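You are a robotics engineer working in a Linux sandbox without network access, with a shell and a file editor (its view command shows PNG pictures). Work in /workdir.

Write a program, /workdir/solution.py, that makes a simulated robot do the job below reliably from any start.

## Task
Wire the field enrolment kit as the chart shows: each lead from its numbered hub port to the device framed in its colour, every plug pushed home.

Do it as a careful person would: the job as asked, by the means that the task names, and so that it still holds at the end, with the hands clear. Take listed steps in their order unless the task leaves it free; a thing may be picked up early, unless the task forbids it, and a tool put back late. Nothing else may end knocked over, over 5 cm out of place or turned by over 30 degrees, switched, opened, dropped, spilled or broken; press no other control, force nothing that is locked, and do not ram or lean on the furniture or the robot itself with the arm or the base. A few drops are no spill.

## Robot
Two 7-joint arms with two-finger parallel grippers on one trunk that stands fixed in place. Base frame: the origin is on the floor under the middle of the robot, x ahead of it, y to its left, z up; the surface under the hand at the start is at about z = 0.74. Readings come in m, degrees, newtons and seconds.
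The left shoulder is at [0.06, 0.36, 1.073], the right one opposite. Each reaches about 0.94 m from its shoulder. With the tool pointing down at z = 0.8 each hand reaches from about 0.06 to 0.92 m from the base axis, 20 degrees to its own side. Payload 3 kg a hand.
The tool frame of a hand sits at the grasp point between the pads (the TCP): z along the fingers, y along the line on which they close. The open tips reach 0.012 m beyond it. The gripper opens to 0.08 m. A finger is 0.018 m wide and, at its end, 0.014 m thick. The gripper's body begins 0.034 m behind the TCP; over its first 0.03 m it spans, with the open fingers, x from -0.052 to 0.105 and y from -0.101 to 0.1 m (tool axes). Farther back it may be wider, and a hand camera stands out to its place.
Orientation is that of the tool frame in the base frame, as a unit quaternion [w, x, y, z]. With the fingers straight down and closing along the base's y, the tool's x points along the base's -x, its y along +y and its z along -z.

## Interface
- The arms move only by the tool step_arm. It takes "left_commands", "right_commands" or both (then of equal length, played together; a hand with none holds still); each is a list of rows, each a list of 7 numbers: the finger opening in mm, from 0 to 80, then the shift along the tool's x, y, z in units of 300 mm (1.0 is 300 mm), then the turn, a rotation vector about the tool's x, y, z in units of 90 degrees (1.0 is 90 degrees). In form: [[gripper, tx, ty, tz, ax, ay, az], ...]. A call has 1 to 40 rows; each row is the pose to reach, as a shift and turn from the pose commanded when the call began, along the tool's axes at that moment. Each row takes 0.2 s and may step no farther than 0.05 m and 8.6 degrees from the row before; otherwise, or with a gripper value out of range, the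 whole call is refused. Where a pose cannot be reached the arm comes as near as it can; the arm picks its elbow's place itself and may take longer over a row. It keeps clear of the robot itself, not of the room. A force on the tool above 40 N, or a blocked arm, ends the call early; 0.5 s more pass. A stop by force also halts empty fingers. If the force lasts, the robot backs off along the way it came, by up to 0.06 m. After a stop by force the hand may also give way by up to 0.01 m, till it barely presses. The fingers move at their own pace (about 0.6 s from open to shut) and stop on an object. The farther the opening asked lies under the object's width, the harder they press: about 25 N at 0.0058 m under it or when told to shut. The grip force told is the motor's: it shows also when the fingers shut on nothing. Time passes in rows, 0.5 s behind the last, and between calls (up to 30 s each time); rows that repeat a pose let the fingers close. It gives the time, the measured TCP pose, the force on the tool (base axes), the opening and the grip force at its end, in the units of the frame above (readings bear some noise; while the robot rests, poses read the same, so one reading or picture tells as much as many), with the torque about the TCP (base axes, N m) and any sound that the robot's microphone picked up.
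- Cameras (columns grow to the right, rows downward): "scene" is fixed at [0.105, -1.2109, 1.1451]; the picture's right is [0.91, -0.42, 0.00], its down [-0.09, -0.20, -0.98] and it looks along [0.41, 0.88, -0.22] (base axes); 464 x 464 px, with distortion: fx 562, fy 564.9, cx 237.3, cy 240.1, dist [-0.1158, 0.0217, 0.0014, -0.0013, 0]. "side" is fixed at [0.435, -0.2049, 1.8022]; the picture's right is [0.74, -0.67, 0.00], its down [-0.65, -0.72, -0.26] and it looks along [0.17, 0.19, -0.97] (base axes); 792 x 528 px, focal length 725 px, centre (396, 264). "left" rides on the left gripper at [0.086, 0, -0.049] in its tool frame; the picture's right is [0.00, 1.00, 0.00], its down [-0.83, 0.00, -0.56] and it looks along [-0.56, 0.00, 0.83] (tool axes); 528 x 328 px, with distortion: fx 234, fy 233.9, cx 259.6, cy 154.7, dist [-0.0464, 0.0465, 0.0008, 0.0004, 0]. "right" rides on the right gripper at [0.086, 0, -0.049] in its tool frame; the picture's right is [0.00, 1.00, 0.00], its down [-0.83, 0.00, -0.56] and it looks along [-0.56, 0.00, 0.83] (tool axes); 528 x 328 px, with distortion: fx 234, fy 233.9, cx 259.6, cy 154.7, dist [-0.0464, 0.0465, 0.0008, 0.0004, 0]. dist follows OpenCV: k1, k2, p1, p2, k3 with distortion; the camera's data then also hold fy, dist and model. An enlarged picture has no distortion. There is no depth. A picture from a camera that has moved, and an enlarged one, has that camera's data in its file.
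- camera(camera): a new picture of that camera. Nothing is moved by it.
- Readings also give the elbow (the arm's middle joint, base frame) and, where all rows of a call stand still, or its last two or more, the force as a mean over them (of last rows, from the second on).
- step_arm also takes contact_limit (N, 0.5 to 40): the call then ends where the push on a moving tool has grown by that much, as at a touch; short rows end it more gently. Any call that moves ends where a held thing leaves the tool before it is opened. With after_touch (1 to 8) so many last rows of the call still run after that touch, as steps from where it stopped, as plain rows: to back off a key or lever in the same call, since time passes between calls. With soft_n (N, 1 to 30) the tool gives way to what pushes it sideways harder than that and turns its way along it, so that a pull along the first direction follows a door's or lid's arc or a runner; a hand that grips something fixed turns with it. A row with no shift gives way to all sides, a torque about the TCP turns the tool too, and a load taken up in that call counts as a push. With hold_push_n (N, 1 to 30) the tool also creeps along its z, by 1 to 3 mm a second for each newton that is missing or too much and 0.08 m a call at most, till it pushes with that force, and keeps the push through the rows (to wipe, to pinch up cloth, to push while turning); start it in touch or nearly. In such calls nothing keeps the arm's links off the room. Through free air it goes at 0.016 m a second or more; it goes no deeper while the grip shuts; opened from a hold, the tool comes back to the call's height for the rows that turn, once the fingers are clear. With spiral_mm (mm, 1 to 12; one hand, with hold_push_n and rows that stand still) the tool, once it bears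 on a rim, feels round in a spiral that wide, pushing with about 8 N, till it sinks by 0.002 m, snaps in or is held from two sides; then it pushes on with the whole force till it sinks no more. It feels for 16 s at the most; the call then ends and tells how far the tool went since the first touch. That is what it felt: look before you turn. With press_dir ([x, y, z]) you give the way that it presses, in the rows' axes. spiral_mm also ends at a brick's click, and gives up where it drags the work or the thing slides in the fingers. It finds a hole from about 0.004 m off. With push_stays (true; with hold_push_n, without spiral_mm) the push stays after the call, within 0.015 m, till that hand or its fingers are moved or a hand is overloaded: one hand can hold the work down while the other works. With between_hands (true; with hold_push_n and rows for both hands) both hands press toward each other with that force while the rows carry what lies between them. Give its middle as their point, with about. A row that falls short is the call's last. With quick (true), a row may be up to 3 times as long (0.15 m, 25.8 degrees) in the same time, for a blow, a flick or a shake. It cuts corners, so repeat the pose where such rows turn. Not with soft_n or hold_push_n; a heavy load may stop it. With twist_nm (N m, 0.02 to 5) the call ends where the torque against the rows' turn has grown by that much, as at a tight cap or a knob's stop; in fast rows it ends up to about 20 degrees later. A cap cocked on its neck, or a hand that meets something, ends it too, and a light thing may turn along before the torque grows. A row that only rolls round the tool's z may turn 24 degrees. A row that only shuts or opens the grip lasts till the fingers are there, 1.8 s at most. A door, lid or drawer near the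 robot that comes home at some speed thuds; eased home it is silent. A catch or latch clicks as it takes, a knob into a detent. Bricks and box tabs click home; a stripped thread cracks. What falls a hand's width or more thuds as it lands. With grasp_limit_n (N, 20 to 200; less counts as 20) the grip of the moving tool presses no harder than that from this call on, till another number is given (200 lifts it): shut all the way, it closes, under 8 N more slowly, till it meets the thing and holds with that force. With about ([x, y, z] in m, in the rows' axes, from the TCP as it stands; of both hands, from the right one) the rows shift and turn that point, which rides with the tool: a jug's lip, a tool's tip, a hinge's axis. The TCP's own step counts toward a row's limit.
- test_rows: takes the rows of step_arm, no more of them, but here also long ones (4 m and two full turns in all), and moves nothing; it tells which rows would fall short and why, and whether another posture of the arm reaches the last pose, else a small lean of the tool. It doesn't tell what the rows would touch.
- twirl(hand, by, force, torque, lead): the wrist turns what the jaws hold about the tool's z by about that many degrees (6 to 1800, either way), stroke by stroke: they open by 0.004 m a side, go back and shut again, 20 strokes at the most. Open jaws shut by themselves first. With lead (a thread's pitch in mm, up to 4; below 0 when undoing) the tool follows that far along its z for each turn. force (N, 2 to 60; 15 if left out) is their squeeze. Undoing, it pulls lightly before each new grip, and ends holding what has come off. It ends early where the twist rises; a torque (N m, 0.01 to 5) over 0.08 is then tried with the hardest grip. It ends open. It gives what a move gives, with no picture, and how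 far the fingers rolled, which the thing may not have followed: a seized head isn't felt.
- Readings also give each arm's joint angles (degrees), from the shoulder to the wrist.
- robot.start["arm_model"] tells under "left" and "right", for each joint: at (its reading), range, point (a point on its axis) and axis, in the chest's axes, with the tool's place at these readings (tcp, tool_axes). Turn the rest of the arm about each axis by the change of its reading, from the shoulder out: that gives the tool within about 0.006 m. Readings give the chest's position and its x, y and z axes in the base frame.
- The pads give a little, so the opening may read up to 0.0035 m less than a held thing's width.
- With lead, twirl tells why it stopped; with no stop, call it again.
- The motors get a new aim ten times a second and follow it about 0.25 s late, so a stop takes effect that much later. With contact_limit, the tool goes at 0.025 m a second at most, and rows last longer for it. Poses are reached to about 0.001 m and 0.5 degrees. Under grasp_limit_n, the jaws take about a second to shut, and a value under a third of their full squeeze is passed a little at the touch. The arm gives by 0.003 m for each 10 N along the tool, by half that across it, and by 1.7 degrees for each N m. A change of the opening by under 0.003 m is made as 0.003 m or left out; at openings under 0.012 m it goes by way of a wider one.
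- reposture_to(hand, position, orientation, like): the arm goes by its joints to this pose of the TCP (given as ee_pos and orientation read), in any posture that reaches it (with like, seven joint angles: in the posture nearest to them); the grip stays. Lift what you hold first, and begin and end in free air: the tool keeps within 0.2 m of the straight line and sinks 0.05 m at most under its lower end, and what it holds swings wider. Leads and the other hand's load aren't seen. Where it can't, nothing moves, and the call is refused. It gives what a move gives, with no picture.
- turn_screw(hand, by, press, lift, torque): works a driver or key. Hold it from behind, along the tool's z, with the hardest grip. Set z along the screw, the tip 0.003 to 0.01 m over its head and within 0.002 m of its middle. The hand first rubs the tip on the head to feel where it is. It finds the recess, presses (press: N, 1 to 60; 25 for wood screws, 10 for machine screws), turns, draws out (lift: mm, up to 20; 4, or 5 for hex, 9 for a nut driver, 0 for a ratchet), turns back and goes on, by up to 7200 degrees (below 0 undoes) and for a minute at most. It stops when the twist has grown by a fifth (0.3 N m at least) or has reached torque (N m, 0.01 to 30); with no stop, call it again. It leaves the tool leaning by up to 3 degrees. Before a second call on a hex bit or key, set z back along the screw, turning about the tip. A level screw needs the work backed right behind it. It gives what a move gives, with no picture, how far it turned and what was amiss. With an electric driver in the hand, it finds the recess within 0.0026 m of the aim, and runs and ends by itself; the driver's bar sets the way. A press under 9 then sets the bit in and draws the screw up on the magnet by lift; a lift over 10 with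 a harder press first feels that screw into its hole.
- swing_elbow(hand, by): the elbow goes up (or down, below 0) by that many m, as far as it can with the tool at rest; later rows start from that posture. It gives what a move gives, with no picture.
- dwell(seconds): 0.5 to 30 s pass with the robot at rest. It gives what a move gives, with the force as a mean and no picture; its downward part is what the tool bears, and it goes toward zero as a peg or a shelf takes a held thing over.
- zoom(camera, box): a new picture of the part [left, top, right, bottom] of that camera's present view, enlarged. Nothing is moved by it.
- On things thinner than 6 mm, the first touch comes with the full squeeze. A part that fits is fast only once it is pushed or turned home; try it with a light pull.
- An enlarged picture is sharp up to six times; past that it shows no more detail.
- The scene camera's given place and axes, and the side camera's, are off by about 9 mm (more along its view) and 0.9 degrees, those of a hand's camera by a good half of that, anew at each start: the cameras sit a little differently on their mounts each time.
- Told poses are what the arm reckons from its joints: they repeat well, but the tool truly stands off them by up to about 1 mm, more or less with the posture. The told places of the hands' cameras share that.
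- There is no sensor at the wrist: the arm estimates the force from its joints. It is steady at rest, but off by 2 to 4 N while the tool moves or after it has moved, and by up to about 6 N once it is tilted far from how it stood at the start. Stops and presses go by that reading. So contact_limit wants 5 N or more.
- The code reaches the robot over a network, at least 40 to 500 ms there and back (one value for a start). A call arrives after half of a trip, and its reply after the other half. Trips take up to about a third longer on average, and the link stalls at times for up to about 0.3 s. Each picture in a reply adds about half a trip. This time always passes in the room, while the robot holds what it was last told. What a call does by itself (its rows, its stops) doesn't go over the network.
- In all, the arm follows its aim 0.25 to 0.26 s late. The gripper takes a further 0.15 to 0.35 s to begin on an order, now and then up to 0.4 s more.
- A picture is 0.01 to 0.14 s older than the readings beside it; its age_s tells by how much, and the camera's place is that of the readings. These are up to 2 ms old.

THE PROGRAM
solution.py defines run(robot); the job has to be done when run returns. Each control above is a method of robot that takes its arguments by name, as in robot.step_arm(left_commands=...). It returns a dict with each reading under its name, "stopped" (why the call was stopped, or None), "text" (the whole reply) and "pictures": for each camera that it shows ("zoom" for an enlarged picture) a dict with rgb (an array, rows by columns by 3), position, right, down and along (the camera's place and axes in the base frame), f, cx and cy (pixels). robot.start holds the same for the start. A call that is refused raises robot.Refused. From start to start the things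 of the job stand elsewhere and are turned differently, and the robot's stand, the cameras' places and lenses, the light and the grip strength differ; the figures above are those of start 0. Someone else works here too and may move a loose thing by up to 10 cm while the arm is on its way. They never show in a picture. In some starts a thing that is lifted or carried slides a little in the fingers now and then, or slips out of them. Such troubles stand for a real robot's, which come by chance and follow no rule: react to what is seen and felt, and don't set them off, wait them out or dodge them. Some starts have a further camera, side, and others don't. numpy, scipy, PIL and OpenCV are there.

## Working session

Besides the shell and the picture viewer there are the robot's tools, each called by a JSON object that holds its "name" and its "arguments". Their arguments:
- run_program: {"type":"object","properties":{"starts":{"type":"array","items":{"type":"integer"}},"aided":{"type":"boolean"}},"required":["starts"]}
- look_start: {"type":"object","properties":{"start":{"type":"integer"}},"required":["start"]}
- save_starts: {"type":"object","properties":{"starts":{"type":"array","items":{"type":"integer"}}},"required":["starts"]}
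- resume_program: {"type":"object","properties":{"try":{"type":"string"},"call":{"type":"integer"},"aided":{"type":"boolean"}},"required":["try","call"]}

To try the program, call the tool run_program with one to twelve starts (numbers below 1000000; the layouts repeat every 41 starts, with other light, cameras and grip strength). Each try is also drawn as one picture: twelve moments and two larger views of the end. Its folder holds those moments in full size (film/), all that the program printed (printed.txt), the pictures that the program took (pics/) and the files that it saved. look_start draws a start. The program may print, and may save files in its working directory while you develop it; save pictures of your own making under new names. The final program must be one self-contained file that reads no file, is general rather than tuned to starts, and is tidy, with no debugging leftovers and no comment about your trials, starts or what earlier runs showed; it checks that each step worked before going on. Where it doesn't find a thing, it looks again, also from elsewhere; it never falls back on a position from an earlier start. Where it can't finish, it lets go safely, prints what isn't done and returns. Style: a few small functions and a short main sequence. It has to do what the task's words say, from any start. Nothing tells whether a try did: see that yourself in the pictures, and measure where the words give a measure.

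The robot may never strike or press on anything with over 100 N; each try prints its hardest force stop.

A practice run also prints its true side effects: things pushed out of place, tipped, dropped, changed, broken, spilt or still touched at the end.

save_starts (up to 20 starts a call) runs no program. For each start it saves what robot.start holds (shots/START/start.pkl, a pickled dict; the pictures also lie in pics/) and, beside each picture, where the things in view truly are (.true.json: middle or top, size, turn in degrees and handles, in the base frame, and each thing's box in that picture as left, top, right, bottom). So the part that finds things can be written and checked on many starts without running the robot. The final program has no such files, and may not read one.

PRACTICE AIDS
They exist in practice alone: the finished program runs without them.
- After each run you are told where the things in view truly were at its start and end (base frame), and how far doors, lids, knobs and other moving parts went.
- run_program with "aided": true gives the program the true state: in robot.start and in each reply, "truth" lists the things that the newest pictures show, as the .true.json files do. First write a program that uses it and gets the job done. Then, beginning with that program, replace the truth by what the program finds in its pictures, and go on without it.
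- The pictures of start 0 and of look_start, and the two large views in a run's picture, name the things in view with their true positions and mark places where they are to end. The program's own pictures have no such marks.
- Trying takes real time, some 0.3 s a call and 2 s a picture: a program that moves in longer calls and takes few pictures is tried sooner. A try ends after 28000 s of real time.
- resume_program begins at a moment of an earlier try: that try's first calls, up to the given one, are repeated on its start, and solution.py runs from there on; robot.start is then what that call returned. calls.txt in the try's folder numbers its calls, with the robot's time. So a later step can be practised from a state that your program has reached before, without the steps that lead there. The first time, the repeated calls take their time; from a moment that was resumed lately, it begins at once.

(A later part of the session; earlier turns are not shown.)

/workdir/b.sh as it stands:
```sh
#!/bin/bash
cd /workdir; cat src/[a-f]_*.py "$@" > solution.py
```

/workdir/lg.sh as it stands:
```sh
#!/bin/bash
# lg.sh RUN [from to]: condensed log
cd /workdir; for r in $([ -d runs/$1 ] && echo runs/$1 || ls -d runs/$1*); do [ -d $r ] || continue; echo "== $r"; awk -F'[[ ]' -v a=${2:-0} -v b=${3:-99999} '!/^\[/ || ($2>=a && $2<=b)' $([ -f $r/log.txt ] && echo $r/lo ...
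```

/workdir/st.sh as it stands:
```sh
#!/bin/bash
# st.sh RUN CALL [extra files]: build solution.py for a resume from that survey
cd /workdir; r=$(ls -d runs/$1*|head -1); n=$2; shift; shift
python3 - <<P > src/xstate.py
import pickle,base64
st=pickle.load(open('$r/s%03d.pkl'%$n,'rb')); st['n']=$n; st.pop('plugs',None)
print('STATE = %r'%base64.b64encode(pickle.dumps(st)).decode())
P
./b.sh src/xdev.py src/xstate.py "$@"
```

```bash
cd /workdir; python3 sm.py 039_start59 | cut -c1-130; W=150 ./lg.sh 039_start59 307 470 | grep -B14 "roll_flat" | grep -v "survey\|work_order" | head -60
```

```text
== runs/039_start59 12 attempts; real 974 s
   315 blu(-166 76 65) hub  r p14 b6 s0 op12.3 lay-181,-45,93(side) r p24 b0 s90 op28.8 rolled1
   343 blu(-111 -576 -68) dev A r p14 b6 s0 op14.3 lay-154,-490,-87
   360 blu(-167 35 65) hub  r p25 b0 s-90 op28.8 lay-199,45,64
   381 blu(-200 45 68) hub  l p14 b6 s0 op14.5 h2.3/-6 IN
   407 ora(-96 -24 -100) hub  l p25 b0 s90 op28.8 lay-190,45,-100
   424 ora(-192 40 -116) hub  l p14 b6 s0 op16.3 h0.8/0 IN
   449 pur(-296 21 99) hub  r p25 b0 s-90 op28.8 lay-181,-30,99
   467 pur(-181 -25 83) hub  r p14 b6 s0 op19.2 h0.3/0 IN
   492 whi(-144 19 96) hub  r p14 b6 s0 op16.3 h0.0/0 IN
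   520 gre(-226 -16 -87) hub  l p14 b6 s0 op16.3 h0.0/0 IN
   543 yel(-272 4 98) hub  r p14 b6 s0 op16.3 h0.5/1 IN
   568 yel(-205 -489 -86) dev  r p14 b6 s0 op16.3 h0.0/0 IN
[321 32] r to (-168.6 70.8 14.8 65 14 0) at (-169 70.8 15 65 14.2 0.2) F [-2. 1. -0.] op 19.8 
[322 33] r to (-168.7 70.8 14.9) at (-168.9 70.8 15 65 14.2 0.2) F [-2. 1. -0.] op 12.3 
[322 33] pick -> ok
[322 33] lay_down blu(-166 76 65 1.00)
[322 34] free_spot -> ('blu(-181 -45 93 0.00)', np.True_)
[323 58] r to (-180.7 -50.6 45 93.3 14.2 0) at (-181.5 -50.4 44.9 93.2 14.2 -0.3) F [0. 1. 0.] op 12.3 
[324 67] r to (-181 -50.5 15) at (-180.6 -50.6 14.9 93.2 14.2 -0.3) F [-1. -1. 1.] op 12.3 
[328 72] look_closely -> blu(-181 -43 86 0.98)
[328 72] pick r (-188.5 -42.1 23.5 -4 24 0) b0 s90 c0.00
[331 79] r to (-188.5 -42.1 23.5 -4 24 0) at (-189 -42.6 23.9 -4 24.3 0.1) F [-1. 1. 3.] op 37.5 
[332 82] r to (-188.7 -42.3 23.6) at (-188.3 -42.7 23.9 -3.9 24.3 0.3) F [-1. 0. 2.] op 28.8 
[332 82] pick -> ok
[333 90] r to (-168.8 -43.5 27.7 -4 -46 0) at (-168.7 -44.1 27.5 -3.9 -46.2 -0) F [-1. 1. -2.] op 28.8 
[334 92] r to (-168.8 -43.7 17.6) at (-168.4 -44.3 24.9 -3.9 -46.3 -0) F [-0. 1. -2.] op 28.8 STOP
[336 94] roll_flat -> 0.001
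```

```bash
cd /workdir && cat > src/xlim.py <<'E'
LIMIT = 420
_rf = roll_flat
def roll_flat(job, hand, spot, way): return _rf(job, hand, spot, -way)
E
./st.sh 035_start59 307 src/xlim.py
```

```text
(no output)
```

{"name": "resume_program", "arguments": {"try": "035_start59", "call": 307, "aided": true}}

```text
start 59: the program ran to its end; ended at 1060 s after 143 calls; force stops 0; side effects: none; picture: runs/040_start59/film.png
truly, at the start (base frame, m): red lead middle [0.498, -0.038, 0.743]; red plug middle [0.505, 0.234, 0.746], turned -1.0 degrees; red plug middle [0.491, -0.311, 0.746], turned 179.0 degrees; green lead middle [0.4, -0.037, 0.743]; green plug middle [0.392, 0.235, 0.745], turned 2.0 degrees; green plug middle [0.408, -0.31, 0.745], turned -178.0 degrees; orange lead middle [0.599, 0.127, 0.743]; orange plug middle [0.631, 0.398, 0.745], turned -6.0 degrees; orange plug middle [0.569, -0.143, 0.745], turned 174.0 degrees; yellow lead middle [0.52, 0.044, 0.743]; yellow plug middle [0.515, 0.317, 0.745], turned 1.0 degrees; yellow plug middle [0.525, -0.228, 0.745], turned -179.0 degrees; white lead middle [0.621, 0.137, 0.743]; white plug middle [0.584, 0.406, 0.745], turned 2.0 degrees; white plug middle [0.652, -0.134, 0.745], turned -173.0 degrees; blue lead middle [0.591, 0.065, 0.746]
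truly, at the end (base frame, m): red lead middle [0.506, 0.317, 0.75]; red plug middle [0.508, 0.565, 0.746], turned -16.0 degrees; red plug middle [0.669, 0.164, 0.78], turned -90.0 degrees; green lead middle [0.423, 0.304, 0.743]; green plug middle [0.414, 0.574, 0.745], turned -1.0 degrees; green plug middle [0.459, 0.036, 0.745], turned -178.0 degrees; orange lead middle [0.562, 0.324, 0.75]; orange plug middle [0.581, 0.587, 0.745], turned -9.0 degrees; orange plug middle [0.669, 0.126, 0.78], turned -90.0 degrees; yellow lead middle [0.462, -0.212, 0.743]; yellow plug middle [0.413, 0.056, 0.745], turned 10.0 degrees; yellow plug middle [0.484, -0.481, 0.745], turned 175.0 degrees; white lead middle [0.573, -0.206, 0.743]; white plug middle [0.539, 0.064, 0.745], turned 6.0 degrees; white plug middle [0.584, -0.477, 0.745], turned 180.0 degrees; blue lead middle [0.524, -0.214, 0.75]
DONE [('orange', 'hub'), ('white', 'hub'), ('green', 'hub'), ('yellow', 'hub'), ('purple', 'hub'), ('white', 'device'), ('blue', 'device'), ('yellow', 'device'), ('orange', 'device'), ('red', 'device'), ('green', 'device'), ('purple', 'device')]
```

```bash
cd /workdir; python3 sm.py 040_start59 | cut -c1-130; W=150 ./lg.sh 040_start59 307 470 | grep -B7 "roll_flat" | grep -v "survey\|work_order" | head -60
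```

```text
== runs/040_start59 6 attempts; real 445 s
   315 blu(-165 76 68) hub  r p14 b6 s0 op12.3 lay-199,59,95(side) l p-46 b0 s90 op28.8 rolled-1
   344 blu(-186 61 81) hub  l p14 b6 s0 op12.5 lay-208,163,95(side) l p24 b0 s90 op28.8 rolled1
   371 blu(-153 -381 -80) dev A r p14 b6 s0 op14.3 lay-154,-475,-85
   389 blu(-197 69 95) hub  r p14 b6 s0 op14.3 h0.8/-1 IN
   414 ora(-97 -25 -100) hub  l p25 b0 s90 op28.8 lay-190,45,-100
   433 ora(-191 40 -116) hub  l p14 b6 s0 op16.3 h0.0/0 IN
[328 56] look_closely -> blu(-199 61 89 1.00)
[328 56] pick l (-186.8 60.5 19.7 -1 -46 0) b0 s90 c0.00
[332 66] l to (-186.8 60.5 19.7 -1 -46 0) at (-186.7 60.8 23.2 -1.2 -46.1 0.2) F [1. 0. 1.] op 37 STOP
[333 68] l to (-186.7 60.8 23.2) at (-186.9 60.6 23.1 -1.2 -46.1 0.1) F [ 2. -0. 1.] op 28.8 
[333 68] pick -> ok
[334 76] l to (-206.5 60.8 31.5 -1 24 0) at (-207.1 60 31.7 -0.6 24 -0.5) F [-1. 2. 0.] op 28.8 
[335 79] l to (-206.8 60.5 21.6) at (-207.5 59.9 26.2 -0.4 23.9 -0.5) F [-1. 3. 2.] op 28.8 STOP
[337 82] roll_flat -> -0.001
--
[356 140] look_closely -> blu(-209 164 95 1.00)
[356 140] pick l (-216 163.6 23.5 5 24 0) b0 s90 c0.00
[359 147] l to (-216 163.6 23.5 5 24 0) at (-216.2 164 24.3 5.2 23.8 0.2) F [-2. 3. 4.] op 37.5 
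[360 149] l to (-216.1 163.8 23.8) at (-215.5 163 24.5 5.1 23.9 0.2) F [-2. 2. 4.] op 28.8 
[360 149] pick -> ok
[361 158] l to (-196.3 165.3 27.7 5 -46 0) at (-196.5 164.7 27.6 4.7 -45.8 0) F [0. 2. 1.] op 28.8 
[362 162] l to (-196.4 165.1 17.6) at (-196.2 165.1 22.7 4.7 -45.7 0) F [0. 1. 2.] op 28.8 STOP
[364 166] roll_flat -> 0.001
```

```bash
cd /workdir && awk 'length>120{print FILENAME": "FNR}' src/[a-e]_*.py; rm -rf src_v11; cp -r src src_v11; ./b.sh src/xdev.py && python3 -m py_compile solution.py && grep -n "^LIMIT" solution.py
```

```text
1274:LIMIT = 5500
```

{"name": "run_program", "arguments": {"starts": [119,100,109,115,47,49,50,51,54,55,57,62], "aided": true}}

```text
start 119: the program ran to its end; ended at 2232 s after 901 calls; force stops 3, the hardest at 43 N; side effects: none; picture: runs/041_start119/film.png
truly, at the start (base frame, m): red lead middle [0.339, -0.122, 0.743]; red plug middle [0.358, 0.146, 0.746], turned -1.0 degrees; red plug middle [0.29, -0.386, 0.746], turned -180.0 degrees; green lead middle [0.31, -0.14, 0.744]; green plug middle [0.266, 0.129, 0.745], turned 10.0 degrees; green plug middle [0.355, -0.408, 0.745], turned -166.0 degrees; orange lead middle [0.469, 0.041, 0.743]; orange plug middle [0.428, 0.311, 0.745], turned 8.0 degrees; orange plug middle [0.512, -0.228, 0.745], turned -171.0 degrees; yellow lead middle [0.381, -0.05, 0.743]; yellow plug middle [0.381, 0.223, 0.745], turned 0.0 degrees; yellow plug middle [0.381, -0.323, 0.745], turned 180.0 degrees; white lead middle [0.459, -0.114, 0.743]; white plug middle [0.462, 0.158, 0.746], turned -2.0 degrees; white plug middle [0.451, -0.386, 0.745], turned 177.0 degrees; blue lead middle [0.415, 0.024, 0.743]
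truly, at the end (base frame, m): red lead middle [0.39, 0.179, 0.757]; red plug middle [0.52, 0.31, 0.78], turned -90.0 degrees; red plug middle [0.52, 0.064, 0.78], turned -90.0 degrees; green lead middle [0.391, 0.09, 0.759]; green plug middle [0.519, 0.228, 0.779], turned -89.0 degrees; green plug middle [0.519, -0.05, 0.78], turned -90.0 degrees; orange lead middle [0.395, 0.116, 0.757]; orange plug middle [0.519, 0.147, 0.78], turned -90.0 degrees; orange plug middle [0.519, 0.026, 0.78], turned -90.0 degrees; yellow lead middle [0.381, -0.17, 0.757]; yellow plug middle [0.519, -0.088, 0.78], turned -90.0 degrees; yellow plug middle [0.519, -0.247, 0.78], turned -90.0 degrees; white lead middle [0.403, -0.175, 0.754]; white plug middle [0.519, -0.012, 0.78], turned -90.0 degrees; white plug middle [0.519, -0.327, 0.779], turned -89.0 degrees; blue lead middle [0.389, -0.297, 0.755]
DONE []

start 100: the program ran to its end; ended at 1327 s after 632 calls; force stops 0; side effects: none; picture: runs/041_start100/film.png
truly, at the start (base frame, m): red lead middle [0.498, -0.038, 0.743]; red plug middle [0.505, 0.234, 0.746], turned -1.0 degrees; red plug middle [0.491, -0.311, 0.746], turned 179.0 degrees; green lead middle [0.4, -0.037, 0.743]; green plug middle [0.392, 0.235, 0.745], turned 2.0 degrees; green plug middle [0.408, -0.31, 0.745], turned -178.0 degrees; orange lead middle [0.599, 0.127, 0.743]; orange plug middle [0.631, 0.398, 0.745], turned -6.0 degrees; orange plug middle [0.569, -0.144, 0.745], turned 174.0 degrees; yellow lead middle [0.52, 0.044, 0.743]; yellow plug middle [0.515, 0.317, 0.745], turned 1.0 degrees; yellow plug middle [0.524, -0.228, 0.745], turned -179.0 degrees; white lead middle [0.622, 0.136, 0.743]; white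 plug middle [0.584, 0.405, 0.745], turned 2.0 degrees; white plug middle [0.652, -0.134, 0.745], turned -173.0 degrees; blue lead middle [0.591, 0.065, 0.746]
truly, at the end (base frame, m): red lead middle [0.538, 0.289, 0.757]; red plug middle [0.67, 0.41, 0.78], turned -90.0 degrees; red plug middle [0.67, 0.164, 0.78], turned -90.0 degrees; green lead middle [0.542, 0.187, 0.759]; green plug middle [0.67, 0.328, 0.78], turned -90.0 degrees; green plug middle [0.669, 0.05, 0.78], turned -91.0 degrees; orange lead middle [0.549, 0.231, 0.757]; orange plug middle [0.67, 0.247, 0.78], turned -90.0 degrees; orange plug middle [0.67, 0.126, 0.78], turned -90.0 degrees; yellow lead middle [0.55, -0.097, 0.757]; yellow plug middle [0.669, 0.012, 0.78], turned -90.0 degrees; yellow plug middle [0.669, -0.147, 0.78], turned -90.0 degrees; white lead middle [0.556, -0.062, 0.754]; white plug middle [0.669, 0.088, 0.78], turned -90.0 degrees; white plug middle [0.669, -0.227, 0.779], turned -90.0 degrees; blue lead middle [0.552, -0.161, 0.757]
DONE []

start 109: the program ran to its end; ended at 1751 s after 816 calls; force stops 0; side effects: none; picture: runs/041_start109/film.png
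truly, at the start (base frame, m): red lead middle [0.549, 0.05, 0.743]; red plug middle [0.549, 0.323, 0.746], turned 0.0 degrees; red plug middle [0.549, -0.223, 0.746], turned 180.0 degrees; green lead middle [0.504, 0.154, 0.743]; green plug middle [0.522, 0.426, 0.745], turned -4.0 degrees; green plug middle [0.487, -0.118, 0.745], turned 176.0 degrees; orange lead middle [0.649, 0.128, 0.743]; orange plug middle [0.693, 0.396, 0.745], turned -4.0 degrees; orange plug middle [0.605, -0.14, 0.745], turned 168.0 degrees; yellow lead middle [0.671, 0.106, 0.747]; yellow plug middle [0.626, 0.372, 0.746], turned 3.0 degrees; yellow plug middle [0.716, -0.162, 0.745], turned -177.0 degrees; white lead middle [0.691, 0.007, 0.743]; white plug middle [0.664, 0.272, 0.747], turned 20.0 degrees; white plug middle [0.705, -0.262, 0.745], turned -175.0 degrees; blue lead middle [0.621, -0.038, 0.743]
truly, at the end (base frame, m): red lead middle [0.588, 0.286, 0.757]; red plug middle [0.72, 0.41, 0.78], turned -90.0 degrees; red plug middle [0.72, 0.164, 0.78], turned -90.0 degrees; green lead middle [0.592, 0.186, 0.759]; green plug middle [0.72, 0.328, 0.78], turned -90.0 degrees; green plug middle [0.719, 0.05, 0.78], turned -90.0 degrees; orange lead middle [0.592, 0.211, 0.756]; orange plug middle [0.72, 0.247, 0.78], turned -90.0 degrees; orange plug middle [0.719, 0.126, 0.78], turned -90.0 degrees; yellow lead middle [0.583, -0.054, 0.755]; yellow plug middle [0.719, 0.012, 0.779], turned -90.0 degrees; yellow plug middle [0.719, -0.147, 0.78], turned -89.0 degrees; white lead middle [0.604, -0.081, 0.755]; white plug middle [0.719, 0.088, 0.78], turned -90.0 degrees; white plug middle [0.719, -0.227, 0.78], turned -90.0 degrees; blue lead middle [0.588, -0.191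, 0.756]
DONE []

start 115: the program ran to its end; ended at 1683 s after 700 calls; force stops 0; side effects: none; picture: runs/041_start115/film.png
truly, at the start (base frame, m): red lead middle [0.652, -0.076, 0.743]; red plug middle [0.693, 0.194, 0.746], turned -9.0 degrees; red plug middle [0.61, -0.346, 0.746], turned 171.0 degrees; green lead middle [0.452, 0.087, 0.743]; green plug middle [0.451, 0.36, 0.745], turned 0.0 degrees; green plug middle [0.452, -0.185, 0.745], turned -180.0 degrees; orange lead middle [0.644, -0.103, 0.743]; orange plug middle [0.619, 0.168, 0.745], turned 5.0 degrees; orange plug middle [0.668, -0.374, 0.745], turned -175.0 degrees; yellow lead middle [0.592, 0.012, 0.743]; yellow plug middle [0.595, 0.284, 0.745], turned 0.0 degrees; yellow plug middle [0.59, -0.261, 0.745], turned 180.0 degrees; white lead middle [0.683, 0.088, 0.743]; white plug middle [0.66, 0.359, 0.745], turned 5.0 degrees; white plug middle [0.706, -0.184, 0.745], turned -175.0 degrees; blue lead middle [0.645, 0.0, 0.743]
truly, at the end (base frame, m): red lead middle [0.589, 0.249, 0.759]; red plug middle [0.72, 0.36, 0.78], turned -161.0 degrees; red plug middle [0.72, 0.114, 0.78], turned 22.0 degrees; green lead middle [0.591, 0.137, 0.761]; green plug middle [0.72, 0.277, 0.78], turned -90.0 degrees; green plug middle [0.719, 0.0, 0.78], turned -90.0 degrees; orange lead middle [0.583, 0.145, 0.757]; orange plug middle [0.72, 0.197, 0.78], turned -90.0 degrees; orange plug middle [0.719, 0.075, 0.779], turned -89.0 degrees; yellow lead middle [0.603, -0.158, 0.761]; yellow plug middle [0.719, -0.038, 0.78], turned -90.0 degrees; yellow plug middle [0.719, -0.198, 0.78], turned -90.0 degrees; white lead middle [0.603, -0.131, 0.756];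 white plug middle [0.719, 0.038, 0.78], turned -90.0 degrees; white plug middle [0.719, -0.278, 0.78], turned -90.0 degrees; blue lead middle [0.599, -0.204, 0.756]
DONE []

start 47: the program ran to its end; ended at 1465 s after 668 calls; force stops 0; side effects: none; picture: runs/041_start47/film.png
truly, at the start (base frame, m): red lead middle [0.532, -0.102, 0.743]; red plug middle [0.544, 0.171, 0.746], turned -3.0 degrees; red plug middle [0.52, -0.374, 0.746], turned 177.0 degrees; green lead middle [0.488, 0.122, 0.747]; green plug middle [0.562, 0.378, 0.745], turned -14.0 degrees; green plug middle [0.465, -0.142, 0.745], turned 175.0 degrees; orange lead middle [0.613, 0.0, 0.743]; orange plug middle [0.613, 0.272, 0.745], turned 0.0 degrees; orange plug middle [0.613, -0.273, 0.745], turned 180.0 degrees; yellow lead middle [0.688, -0.107, 0.743]; yellow plug middle [0.714, 0.164, 0.745], turned -2.0 degrees; yellow plug middle [0.656, -0.378, 0.745], turned 174.0 degrees; white lead middle [0.688, 0.058, 0.743]; white plug middle [0.687, 0.33, 0.745], turned 2.0 degrees; white plug middle [0.695, -0.213, 0.745], turned 178.0 degrees; blue lead middle [0.645, 0.0, 0.743]
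truly, at the end (base frame, m): red lead middle [0.588, 0.232, 0.758]; red plug middle [0.72, 0.36, 0.78], turned -90.0 degrees; red plug middle [0.719, 0.114, 0.78], turned -90.0 degrees; green lead middle [0.592, 0.137, 0.758]; green plug middle [0.719, 0.278, 0.78], turned -90.0 degrees; green plug middle [0.719, 0.0, 0.78], turned -90.0 degrees; orange lead middle [0.594, 0.166, 0.757]; orange plug middle [0.72, 0.197, 0.78], turned -90.0 degrees; orange plug middle [0.719, 0.075, 0.78], turned -89.0 degrees; yellow lead middle [0.62, -0.161, 0.757]; yellow plug middle [0.719, -0.038, 0.78], turned -90.0 degrees; yellow plug middle [0.719, -0.198, 0.78], turned -89.0 degrees; white lead middle [0.605, -0.114, 0.756]; white plug middle [0.719, 0.037, 0.78], turned -90.0 degrees; white plug middle [0.719, -0.277, 0.78], turned -90.0 degrees; blue lead middle [0.592, -0.223, 0.756]
DONE []

start 49: the program ran to its end; ended at 1313 s after 587 calls; force stops 0; side effects: none; picture: runs/041_start49/film.png
truly, at the start (base frame, m): red lead middle [0.456, -0.172, 0.743]; red plug middle [0.447, 0.1, 0.746], turned 2.0 degrees; red plug middle [0.465, -0.445, 0.746], turned -178.0 degrees; green lead middle [0.368, -0.079, 0.743]; green plug middle [0.376, 0.193, 0.745], turned -2.0 degrees; green plug middle [0.359, -0.351, 0.745], turned 178.0 degrees; orange lead middle [0.505, -0.012, 0.743]; orange plug middle [0.497, 0.26, 0.745], turned 2.0 degrees; orange plug middle [0.514, -0.285, 0.745], turned -178.0 degrees; yellow lead middle [0.478, -0.093, 0.743]; yellow plug middle [0.471, 0.179, 0.745], turned 2.0 degrees; yellow plug middle [0.485, -0.365, 0.745], turned -178.0 degrees; white lead middle [0.558, -0.133, 0.743]; white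 plug middle [0.579, 0.137, 0.745], turned -4.0 degrees; white plug middle [0.543, -0.405, 0.745], turned 176.0 degrees; blue lead middle [0.581, -0.221, 0.743]
truly, at the end (base frame, m): red lead middle [0.488, 0.139, 0.758]; red plug middle [0.62, 0.26, 0.78], turned -90.0 degrees; red plug middle [0.62, 0.014, 0.78], turned -90.0 degrees; green lead middle [0.492, 0.036, 0.759]; green plug middle [0.619, 0.178, 0.78], turned -90.0 degrees; green plug middle [0.619, -0.1, 0.78], turned -90.0 degrees; orange lead middle [0.5, 0.079, 0.758]; orange plug middle [0.619, 0.097, 0.78], turned -90.0 degrees; orange plug middle [0.619, -0.024, 0.78], turned -90.0 degrees; yellow lead middle [0.481, -0.21, 0.757]; yellow plug middle [0.619, -0.138, 0.78], turned -90.0 degrees; yellow plug middle [0.619, -0.297, 0.78], turned -90.0 degrees; white lead middle [0.498, -0.224, 0.756]; white plug middle [0.619, -0.062, 0.78], turned -89.0 degrees; white plug middle [0.619, -0.377, 0.779], turned -91.0 degrees; blue lead middle [0.488, -0.344, 0.755]
DONE []

start 50: the program ran to its end; ended at 1529 s after 649 calls; force stops 0; side effects: none; picture: runs/041_start50/film.png
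truly, at the start (base frame, m): red lead middle [0.436, -0.121, 0.743]; red plug middle [0.452, 0.151, 0.746], turned -3.0 degrees; red plug middle [0.421, -0.394, 0.746], turned 177.0 degrees; green lead middle [0.38, 0.074, 0.743]; green plug middle [0.413, 0.344, 0.745], turned -7.0 degrees; green plug middle [0.347, -0.197, 0.745], turned 173.0 degrees; orange lead middle [0.6, 0.073, 0.743]; orange plug middle [0.6, 0.345, 0.745], turned -1.0 degrees; orange plug middle [0.592, -0.199, 0.745], turned 173.0 degrees; yellow lead middle [0.491, 0.075, 0.743]; yellow plug middle [0.503, 0.347, 0.745], turned -3.0 degrees; yellow plug middle [0.479, -0.197, 0.745], turned 177.0 degrees; white lead middle [0.565, -0.085, 0.743]; white plug middle [0.566, 0.187, 0.745], turned 1.0 degrees; white plug middle [0.564, -0.357, 0.745], turned 175.0 degrees; blue lead middle [0.55, 0.12, 0.743]
truly, at the end (base frame, m): red lead middle [0.488, 0.237, 0.757]; red plug middle [0.62, 0.36, 0.78], turned -90.0 degrees; red plug middle [0.619, 0.114, 0.779], turned -90.0 degrees; green lead middle [0.492, 0.136, 0.759]; green plug middle [0.619, 0.278, 0.779], turned -90.0 degrees; green plug middle [0.619, 0.0, 0.78], turned -90.0 degrees; orange lead middle [0.497, 0.174, 0.757]; orange plug middle [0.62, 0.197, 0.78], turned -90.0 degrees; orange plug middle [0.619, 0.076, 0.78], turned -90.0 degrees; yellow lead middle [0.501, -0.151, 0.756]; yellow plug middle [0.619, -0.038, 0.78], turned -90.0 degrees; yellow plug middle [0.619, -0.198, 0.779], turned -89.0 degrees; white lead middle [0.506, -0.114, 0.754]; white plug middle [0.619, 0.038, 0.78], turned -90.0 degrees; white plug middle [0.619, -0.277, 0.78], turned -90.0 degrees; blue lead middle [0.501, -0.216,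 0.757]
DONE []

start 51: the program ran to its end; ended at 1500 s after 657 calls; force stops 0; side effects: none; picture: runs/041_start51/film.png
truly, at the start (base frame, m): red lead middle [0.499, 0.05, 0.743]; red plug middle [0.499, 0.323, 0.746], turned 0.0 degrees; red plug middle [0.499, -0.223, 0.746], turned 180.0 degrees; green lead middle [0.449, 0.155, 0.743]; green plug middle [0.486, 0.425, 0.745], turned -8.0 degrees; green plug middle [0.413, -0.115, 0.745], turned 172.0 degrees; orange lead middle [0.593, 0.133, 0.743]; orange plug middle [0.634, 0.402, 0.745], turned -8.0 degrees; orange plug middle [0.549, -0.136, 0.745], turned 170.0 degrees; yellow lead middle [0.531, 0.05, 0.743]; yellow plug middle [0.531, 0.322, 0.745], turned 0.0 degrees; yellow plug middle [0.531, -0.223, 0.745], turned 180.0 degrees; white lead middle [0.664, 0.015, 0.743]; white plug middle [0.668, 0.288, 0.745], turned -1.0 degrees; white plug middle [0.659, -0.257, 0.745], turned 179.0 degrees; blue lead middle [0.583, -0.027, 0.744]
truly, at the end (base frame, m): red lead middle [0.538, 0.289, 0.757]; red plug middle [0.67, 0.41, 0.78], turned -90.0 degrees; red plug middle [0.669, 0.164, 0.78], turned -90.0 degrees; green lead middle [0.542, 0.186, 0.759]; green plug middle [0.669, 0.327, 0.779], turned -90.0 degrees; green plug middle [0.669, 0.05, 0.78], turned -90.0 degrees; orange lead middle [0.548, 0.229, 0.758]; orange plug middle [0.67, 0.247, 0.78], turned -90.0 degrees; orange plug middle [0.67, 0.126, 0.78], turned -90.0 degrees; yellow lead middle [0.549, -0.113, 0.759]; yellow plug middle [0.669, 0.012, 0.779], turned -90.0 degrees; yellow plug middle [0.669, -0.148, 0.78], turned -89.0 degrees; white lead middle [0.552, -0.08, 0.758];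 white plug middle [0.669, 0.088, 0.78], turned -90.0 degrees; white plug middle [0.669, -0.227, 0.78], turned -90.0 degrees; blue lead middle [0.541, -0.182, 0.756]
DONE []

start 54: the program ran to its end; ended at 1523 s after 666 calls; force stops 0; side effects: none; picture: runs/041_start54/film.png
truly, at the start (base frame, m): red lead middle [0.484, -0.028, 0.743]; red plug middle [0.478, 0.245, 0.746], turned 1.0 degrees; red plug middle [0.49, -0.301, 0.746], turned -179.0 degrees; green lead middle [0.402, 0.009, 0.743]; green plug middle [0.416, 0.281, 0.745], turned -3.0 degrees; green plug middle [0.389, -0.263, 0.745], turned 177.0 degrees; orange lead middle [0.607, 0.136, 0.744]; orange plug middle [0.552, 0.402, 0.745], turned 11.0 degrees; orange plug middle [0.643, -0.134, 0.745], turned -176.0 degrees; yellow lead middle [0.557, -0.049, 0.743]; yellow plug middle [0.539, 0.223, 0.745], turned 4.0 degrees; yellow plug middle [0.576, -0.32, 0.745], turned -176.0 degrees; white lead middle [0.66, 0.023, 0.743]; white plug middle [0.659, 0.296, 0.745], turned 0.0 degrees; white plug middle [0.66, -0.249, 0.745], turned 179.0 degrees; blue lead middle [0.587, 0.041, 0.743]
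truly, at the end (base frame, m): red lead middle [0.537, 0.287, 0.757]; red plug middle [0.669, 0.41, 0.78], turned -90.0 degrees; red plug middle [0.67, 0.164, 0.779], turned -90.0 degrees; green lead middle [0.542, 0.186, 0.759]; green plug middle [0.67, 0.328, 0.78], turned -90.0 degrees; green plug middle [0.669, 0.05, 0.78], turned -90.0 degrees; orange lead middle [0.545, 0.22, 0.757]; orange plug middle [0.669, 0.247, 0.78], turned -90.0 degrees; orange plug middle [0.669, 0.126, 0.78], turned -90.0 degrees; yellow lead middle [0.548, -0.107, 0.758]; yellow plug middle [0.669, 0.012, 0.779], turned -90.0 degrees; yellow plug middle [0.669, -0.147, 0.78], turned -89.0 degrees; white lead middle [0.551, -0.078, 0.757]; white plug middle [0.669, 0.088, 0.78], turned -90.0 degrees; white plug middle [0.669, -0.227, 0.78], turned -89.0 degrees; blue lead middle [0.543, -0.17, 0.755]
DONE []

start 55: the program ran to its end; ended at 1409 s after 670 calls; force stops 0; side effects: none; picture: runs/041_start55/film.png
truly, at the start (base frame, m): red lead middle [0.549, -0.05, 0.743]; red plug middle [0.549, 0.223, 0.746], turned 0.0 degrees; red plug middle [0.549, -0.323, 0.746], turned 180.0 degrees; green lead middle [0.47, -0.096, 0.743]; green plug middle [0.467, 0.176, 0.745], turned 1.0 degrees; green plug middle [0.474, -0.369, 0.745], turned -179.0 degrees; orange lead middle [0.623, -0.043, 0.743]; orange plug middle [0.614, 0.229, 0.745], turned 4.0 degrees; orange plug middle [0.626, -0.316, 0.745], turned -179.0 degrees; yellow lead middle [0.645, -0.139, 0.745]; yellow plug middle [0.717, 0.117, 0.746], turned -19.0 degrees; yellow plug middle [0.631, -0.406, 0.745], turned 170.0 degrees; white lead middle [0.685, -0.052, 0.743]; white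 plug middle [0.692, 0.22, 0.745], turned -7.0 degrees; white plug middle [0.682, -0.324, 0.745], turned 180.0 degrees; blue lead middle [0.656, 0.048, 0.743]
truly, at the end (base frame, m): red lead middle [0.588, 0.189, 0.758]; red plug middle [0.72, 0.31, 0.78], turned -90.0 degrees; red plug middle [0.72, 0.064, 0.78], turned -90.0 degrees; green lead middle [0.592, 0.086, 0.76]; green plug middle [0.719, 0.228, 0.781], turned -90.0 degrees; green plug middle [0.719, -0.05, 0.78], turned -90.0 degrees; orange lead middle [0.599, 0.128, 0.758]; orange plug middle [0.719, 0.147, 0.78], turned -90.0 degrees; orange plug middle [0.719, 0.025, 0.78], turned -90.0 degrees; yellow lead middle [0.581, -0.163, 0.757]; yellow plug middle [0.719, -0.088, 0.779], turned -90.0 degrees; yellow plug middle [0.719, -0.247, 0.78], turned -90.0 degrees; white lead middle [0.609, -0.194, 0.755]; white plug middle [0.719, -0.012, 0.78], turned -90.0 degrees; white plug middle [0.719, -0.327, 0.78], turned -90.0 degrees; blue lead middle [0.603, -0.246, 0.756]
DONE []

start 57: the program ran to its end; ended at 1404 s after 653 calls; force stops 1, the hardest at 40 N; side effects: none; picture: runs/041_start57/film.png
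truly, at the start (base frame, m): red lead middle [0.604, 0.059, 0.743]; red plug middle [0.614, 0.332, 0.746], turned -2.0 degrees; red plug middle [0.594, -0.214, 0.746], turned 178.0 degrees; green lead middle [0.48, -0.173, 0.743]; green plug middle [0.496, 0.099, 0.746], turned -4.0 degrees; green plug middle [0.465, -0.445, 0.745], turned 177.0 degrees; orange lead middle [0.626, -0.09, 0.743]; orange plug middle [0.619, 0.182, 0.745], turned 1.0 degrees; orange plug middle [0.633, -0.362, 0.745], turned -179.0 degrees; yellow lead middle [0.565, -0.07, 0.743]; yellow plug middle [0.572, 0.203, 0.745], turned -1.0 degrees; yellow plug middle [0.558, -0.342, 0.745], turned 179.0 degrees; white lead middle [0.689, -0.132, 0.743]; white plug middle [0.677, 0.14, 0.745], turned 2.0 degrees; white plug middle [0.7, -0.404, 0.745], turned -178.0 degrees; blue lead middle [0.708, 0.044, 0.743]
truly, at the end (base frame, m): red lead middle [0.589, 0.184, 0.756]; red plug middle [0.72, 0.31, 0.78], turned -90.0 degrees; red plug middle [0.719, 0.064, 0.779], turned -90.0 degrees; green lead middle [0.591, 0.086, 0.76]; green plug middle [0.72, 0.228, 0.78], turned -90.0 degrees; green plug middle [0.719, -0.05, 0.779], turned -91.0 degrees; orange lead middle [0.585, 0.103, 0.755]; orange plug middle [0.72, 0.147, 0.78], turned -90.0 degrees; orange plug middle [0.718, 0.025, 0.78], turned -89.0 degrees; yellow lead middle [0.581, -0.16, 0.757]; yellow plug middle [0.719, -0.088, 0.78], turned -90.0 degrees; yellow plug middle [0.719, -0.247, 0.78], turned -90.0 degrees; white lead middle [0.6, -0.177, 0.758]; white plug middle [0.719, -0.012, 0.78], turned -90.0 degrees; white plug middle [0.719, -0.327, 0.78], turned -91.0 degrees; blue lead middle [0.588, -0.285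, 0.756]
DONE []

start 62: the program ran to its end; ended at 1610 s after 676 calls; force stops 0; side effects: none; picture: runs/041_start62/film.png
truly, at the start (base frame, m): red lead middle [0.454, -0.068, 0.743]; red plug middle [0.431, 0.202, 0.746], turned -4.0 degrees; red plug middle [0.474, -0.339, 0.746], turned -175.0 degrees; green lead middle [0.37, -0.067, 0.743]; green plug middle [0.34, 0.204, 0.745], turned 6.0 degrees; green plug middle [0.4, -0.338, 0.745], turned -174.0 degrees; orange lead middle [0.566, 0.086, 0.743]; orange plug middle [0.621, 0.353, 0.745], turned -11.0 degrees; orange plug middle [0.538, -0.183, 0.745], turned -176.0 degrees; yellow lead middle [0.507, -0.078, 0.743]; yellow plug middle [0.492, 0.194, 0.745], turned 1.0 degrees; yellow plug middle [0.526, -0.35, 0.745], turned -178.0 degrees; white lead middle [0.565, 0.081, 0.743]; white plug middle [0.547, 0.352, 0.745], turned 6.0 degrees; white plug middle [0.583, -0.191, 0.745], turned -176.0 degrees; blue lead middle [0.547, 0.001, 0.744]
truly, at the end (base frame, m): red lead middle [0.488, 0.236, 0.757]; red plug middle [0.62, 0.36, 0.78], turned -90.0 degrees; red plug middle [0.62, 0.114, 0.78], turned -90.0 degrees; green lead middle [0.492, 0.136, 0.76]; green plug middle [0.62, 0.278, 0.78], turned -90.0 degrees; green plug middle [0.619, 0.0, 0.78], turned -90.0 degrees; orange lead middle [0.497, 0.178, 0.758]; orange plug middle [0.62, 0.197, 0.78], turned -90.0 degrees; orange plug middle [0.619, 0.076, 0.78], turned -90.0 degrees; yellow lead middle [0.491, -0.147, 0.758]; yellow plug middle [0.619, -0.038, 0.78], turned -90.0 degrees; yellow plug middle [0.619, -0.197, 0.78], turned -90.0 degrees; white lead middle [0.503, -0.126, 0.757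]; white plug middle [0.619, 0.038, 0.78], turned -90.0 degrees; white plug middle [0.619, -0.278, 0.78], turned -88.0 degrees; blue lead middle [0.488, -0.24, 0.756]
DONE []
```

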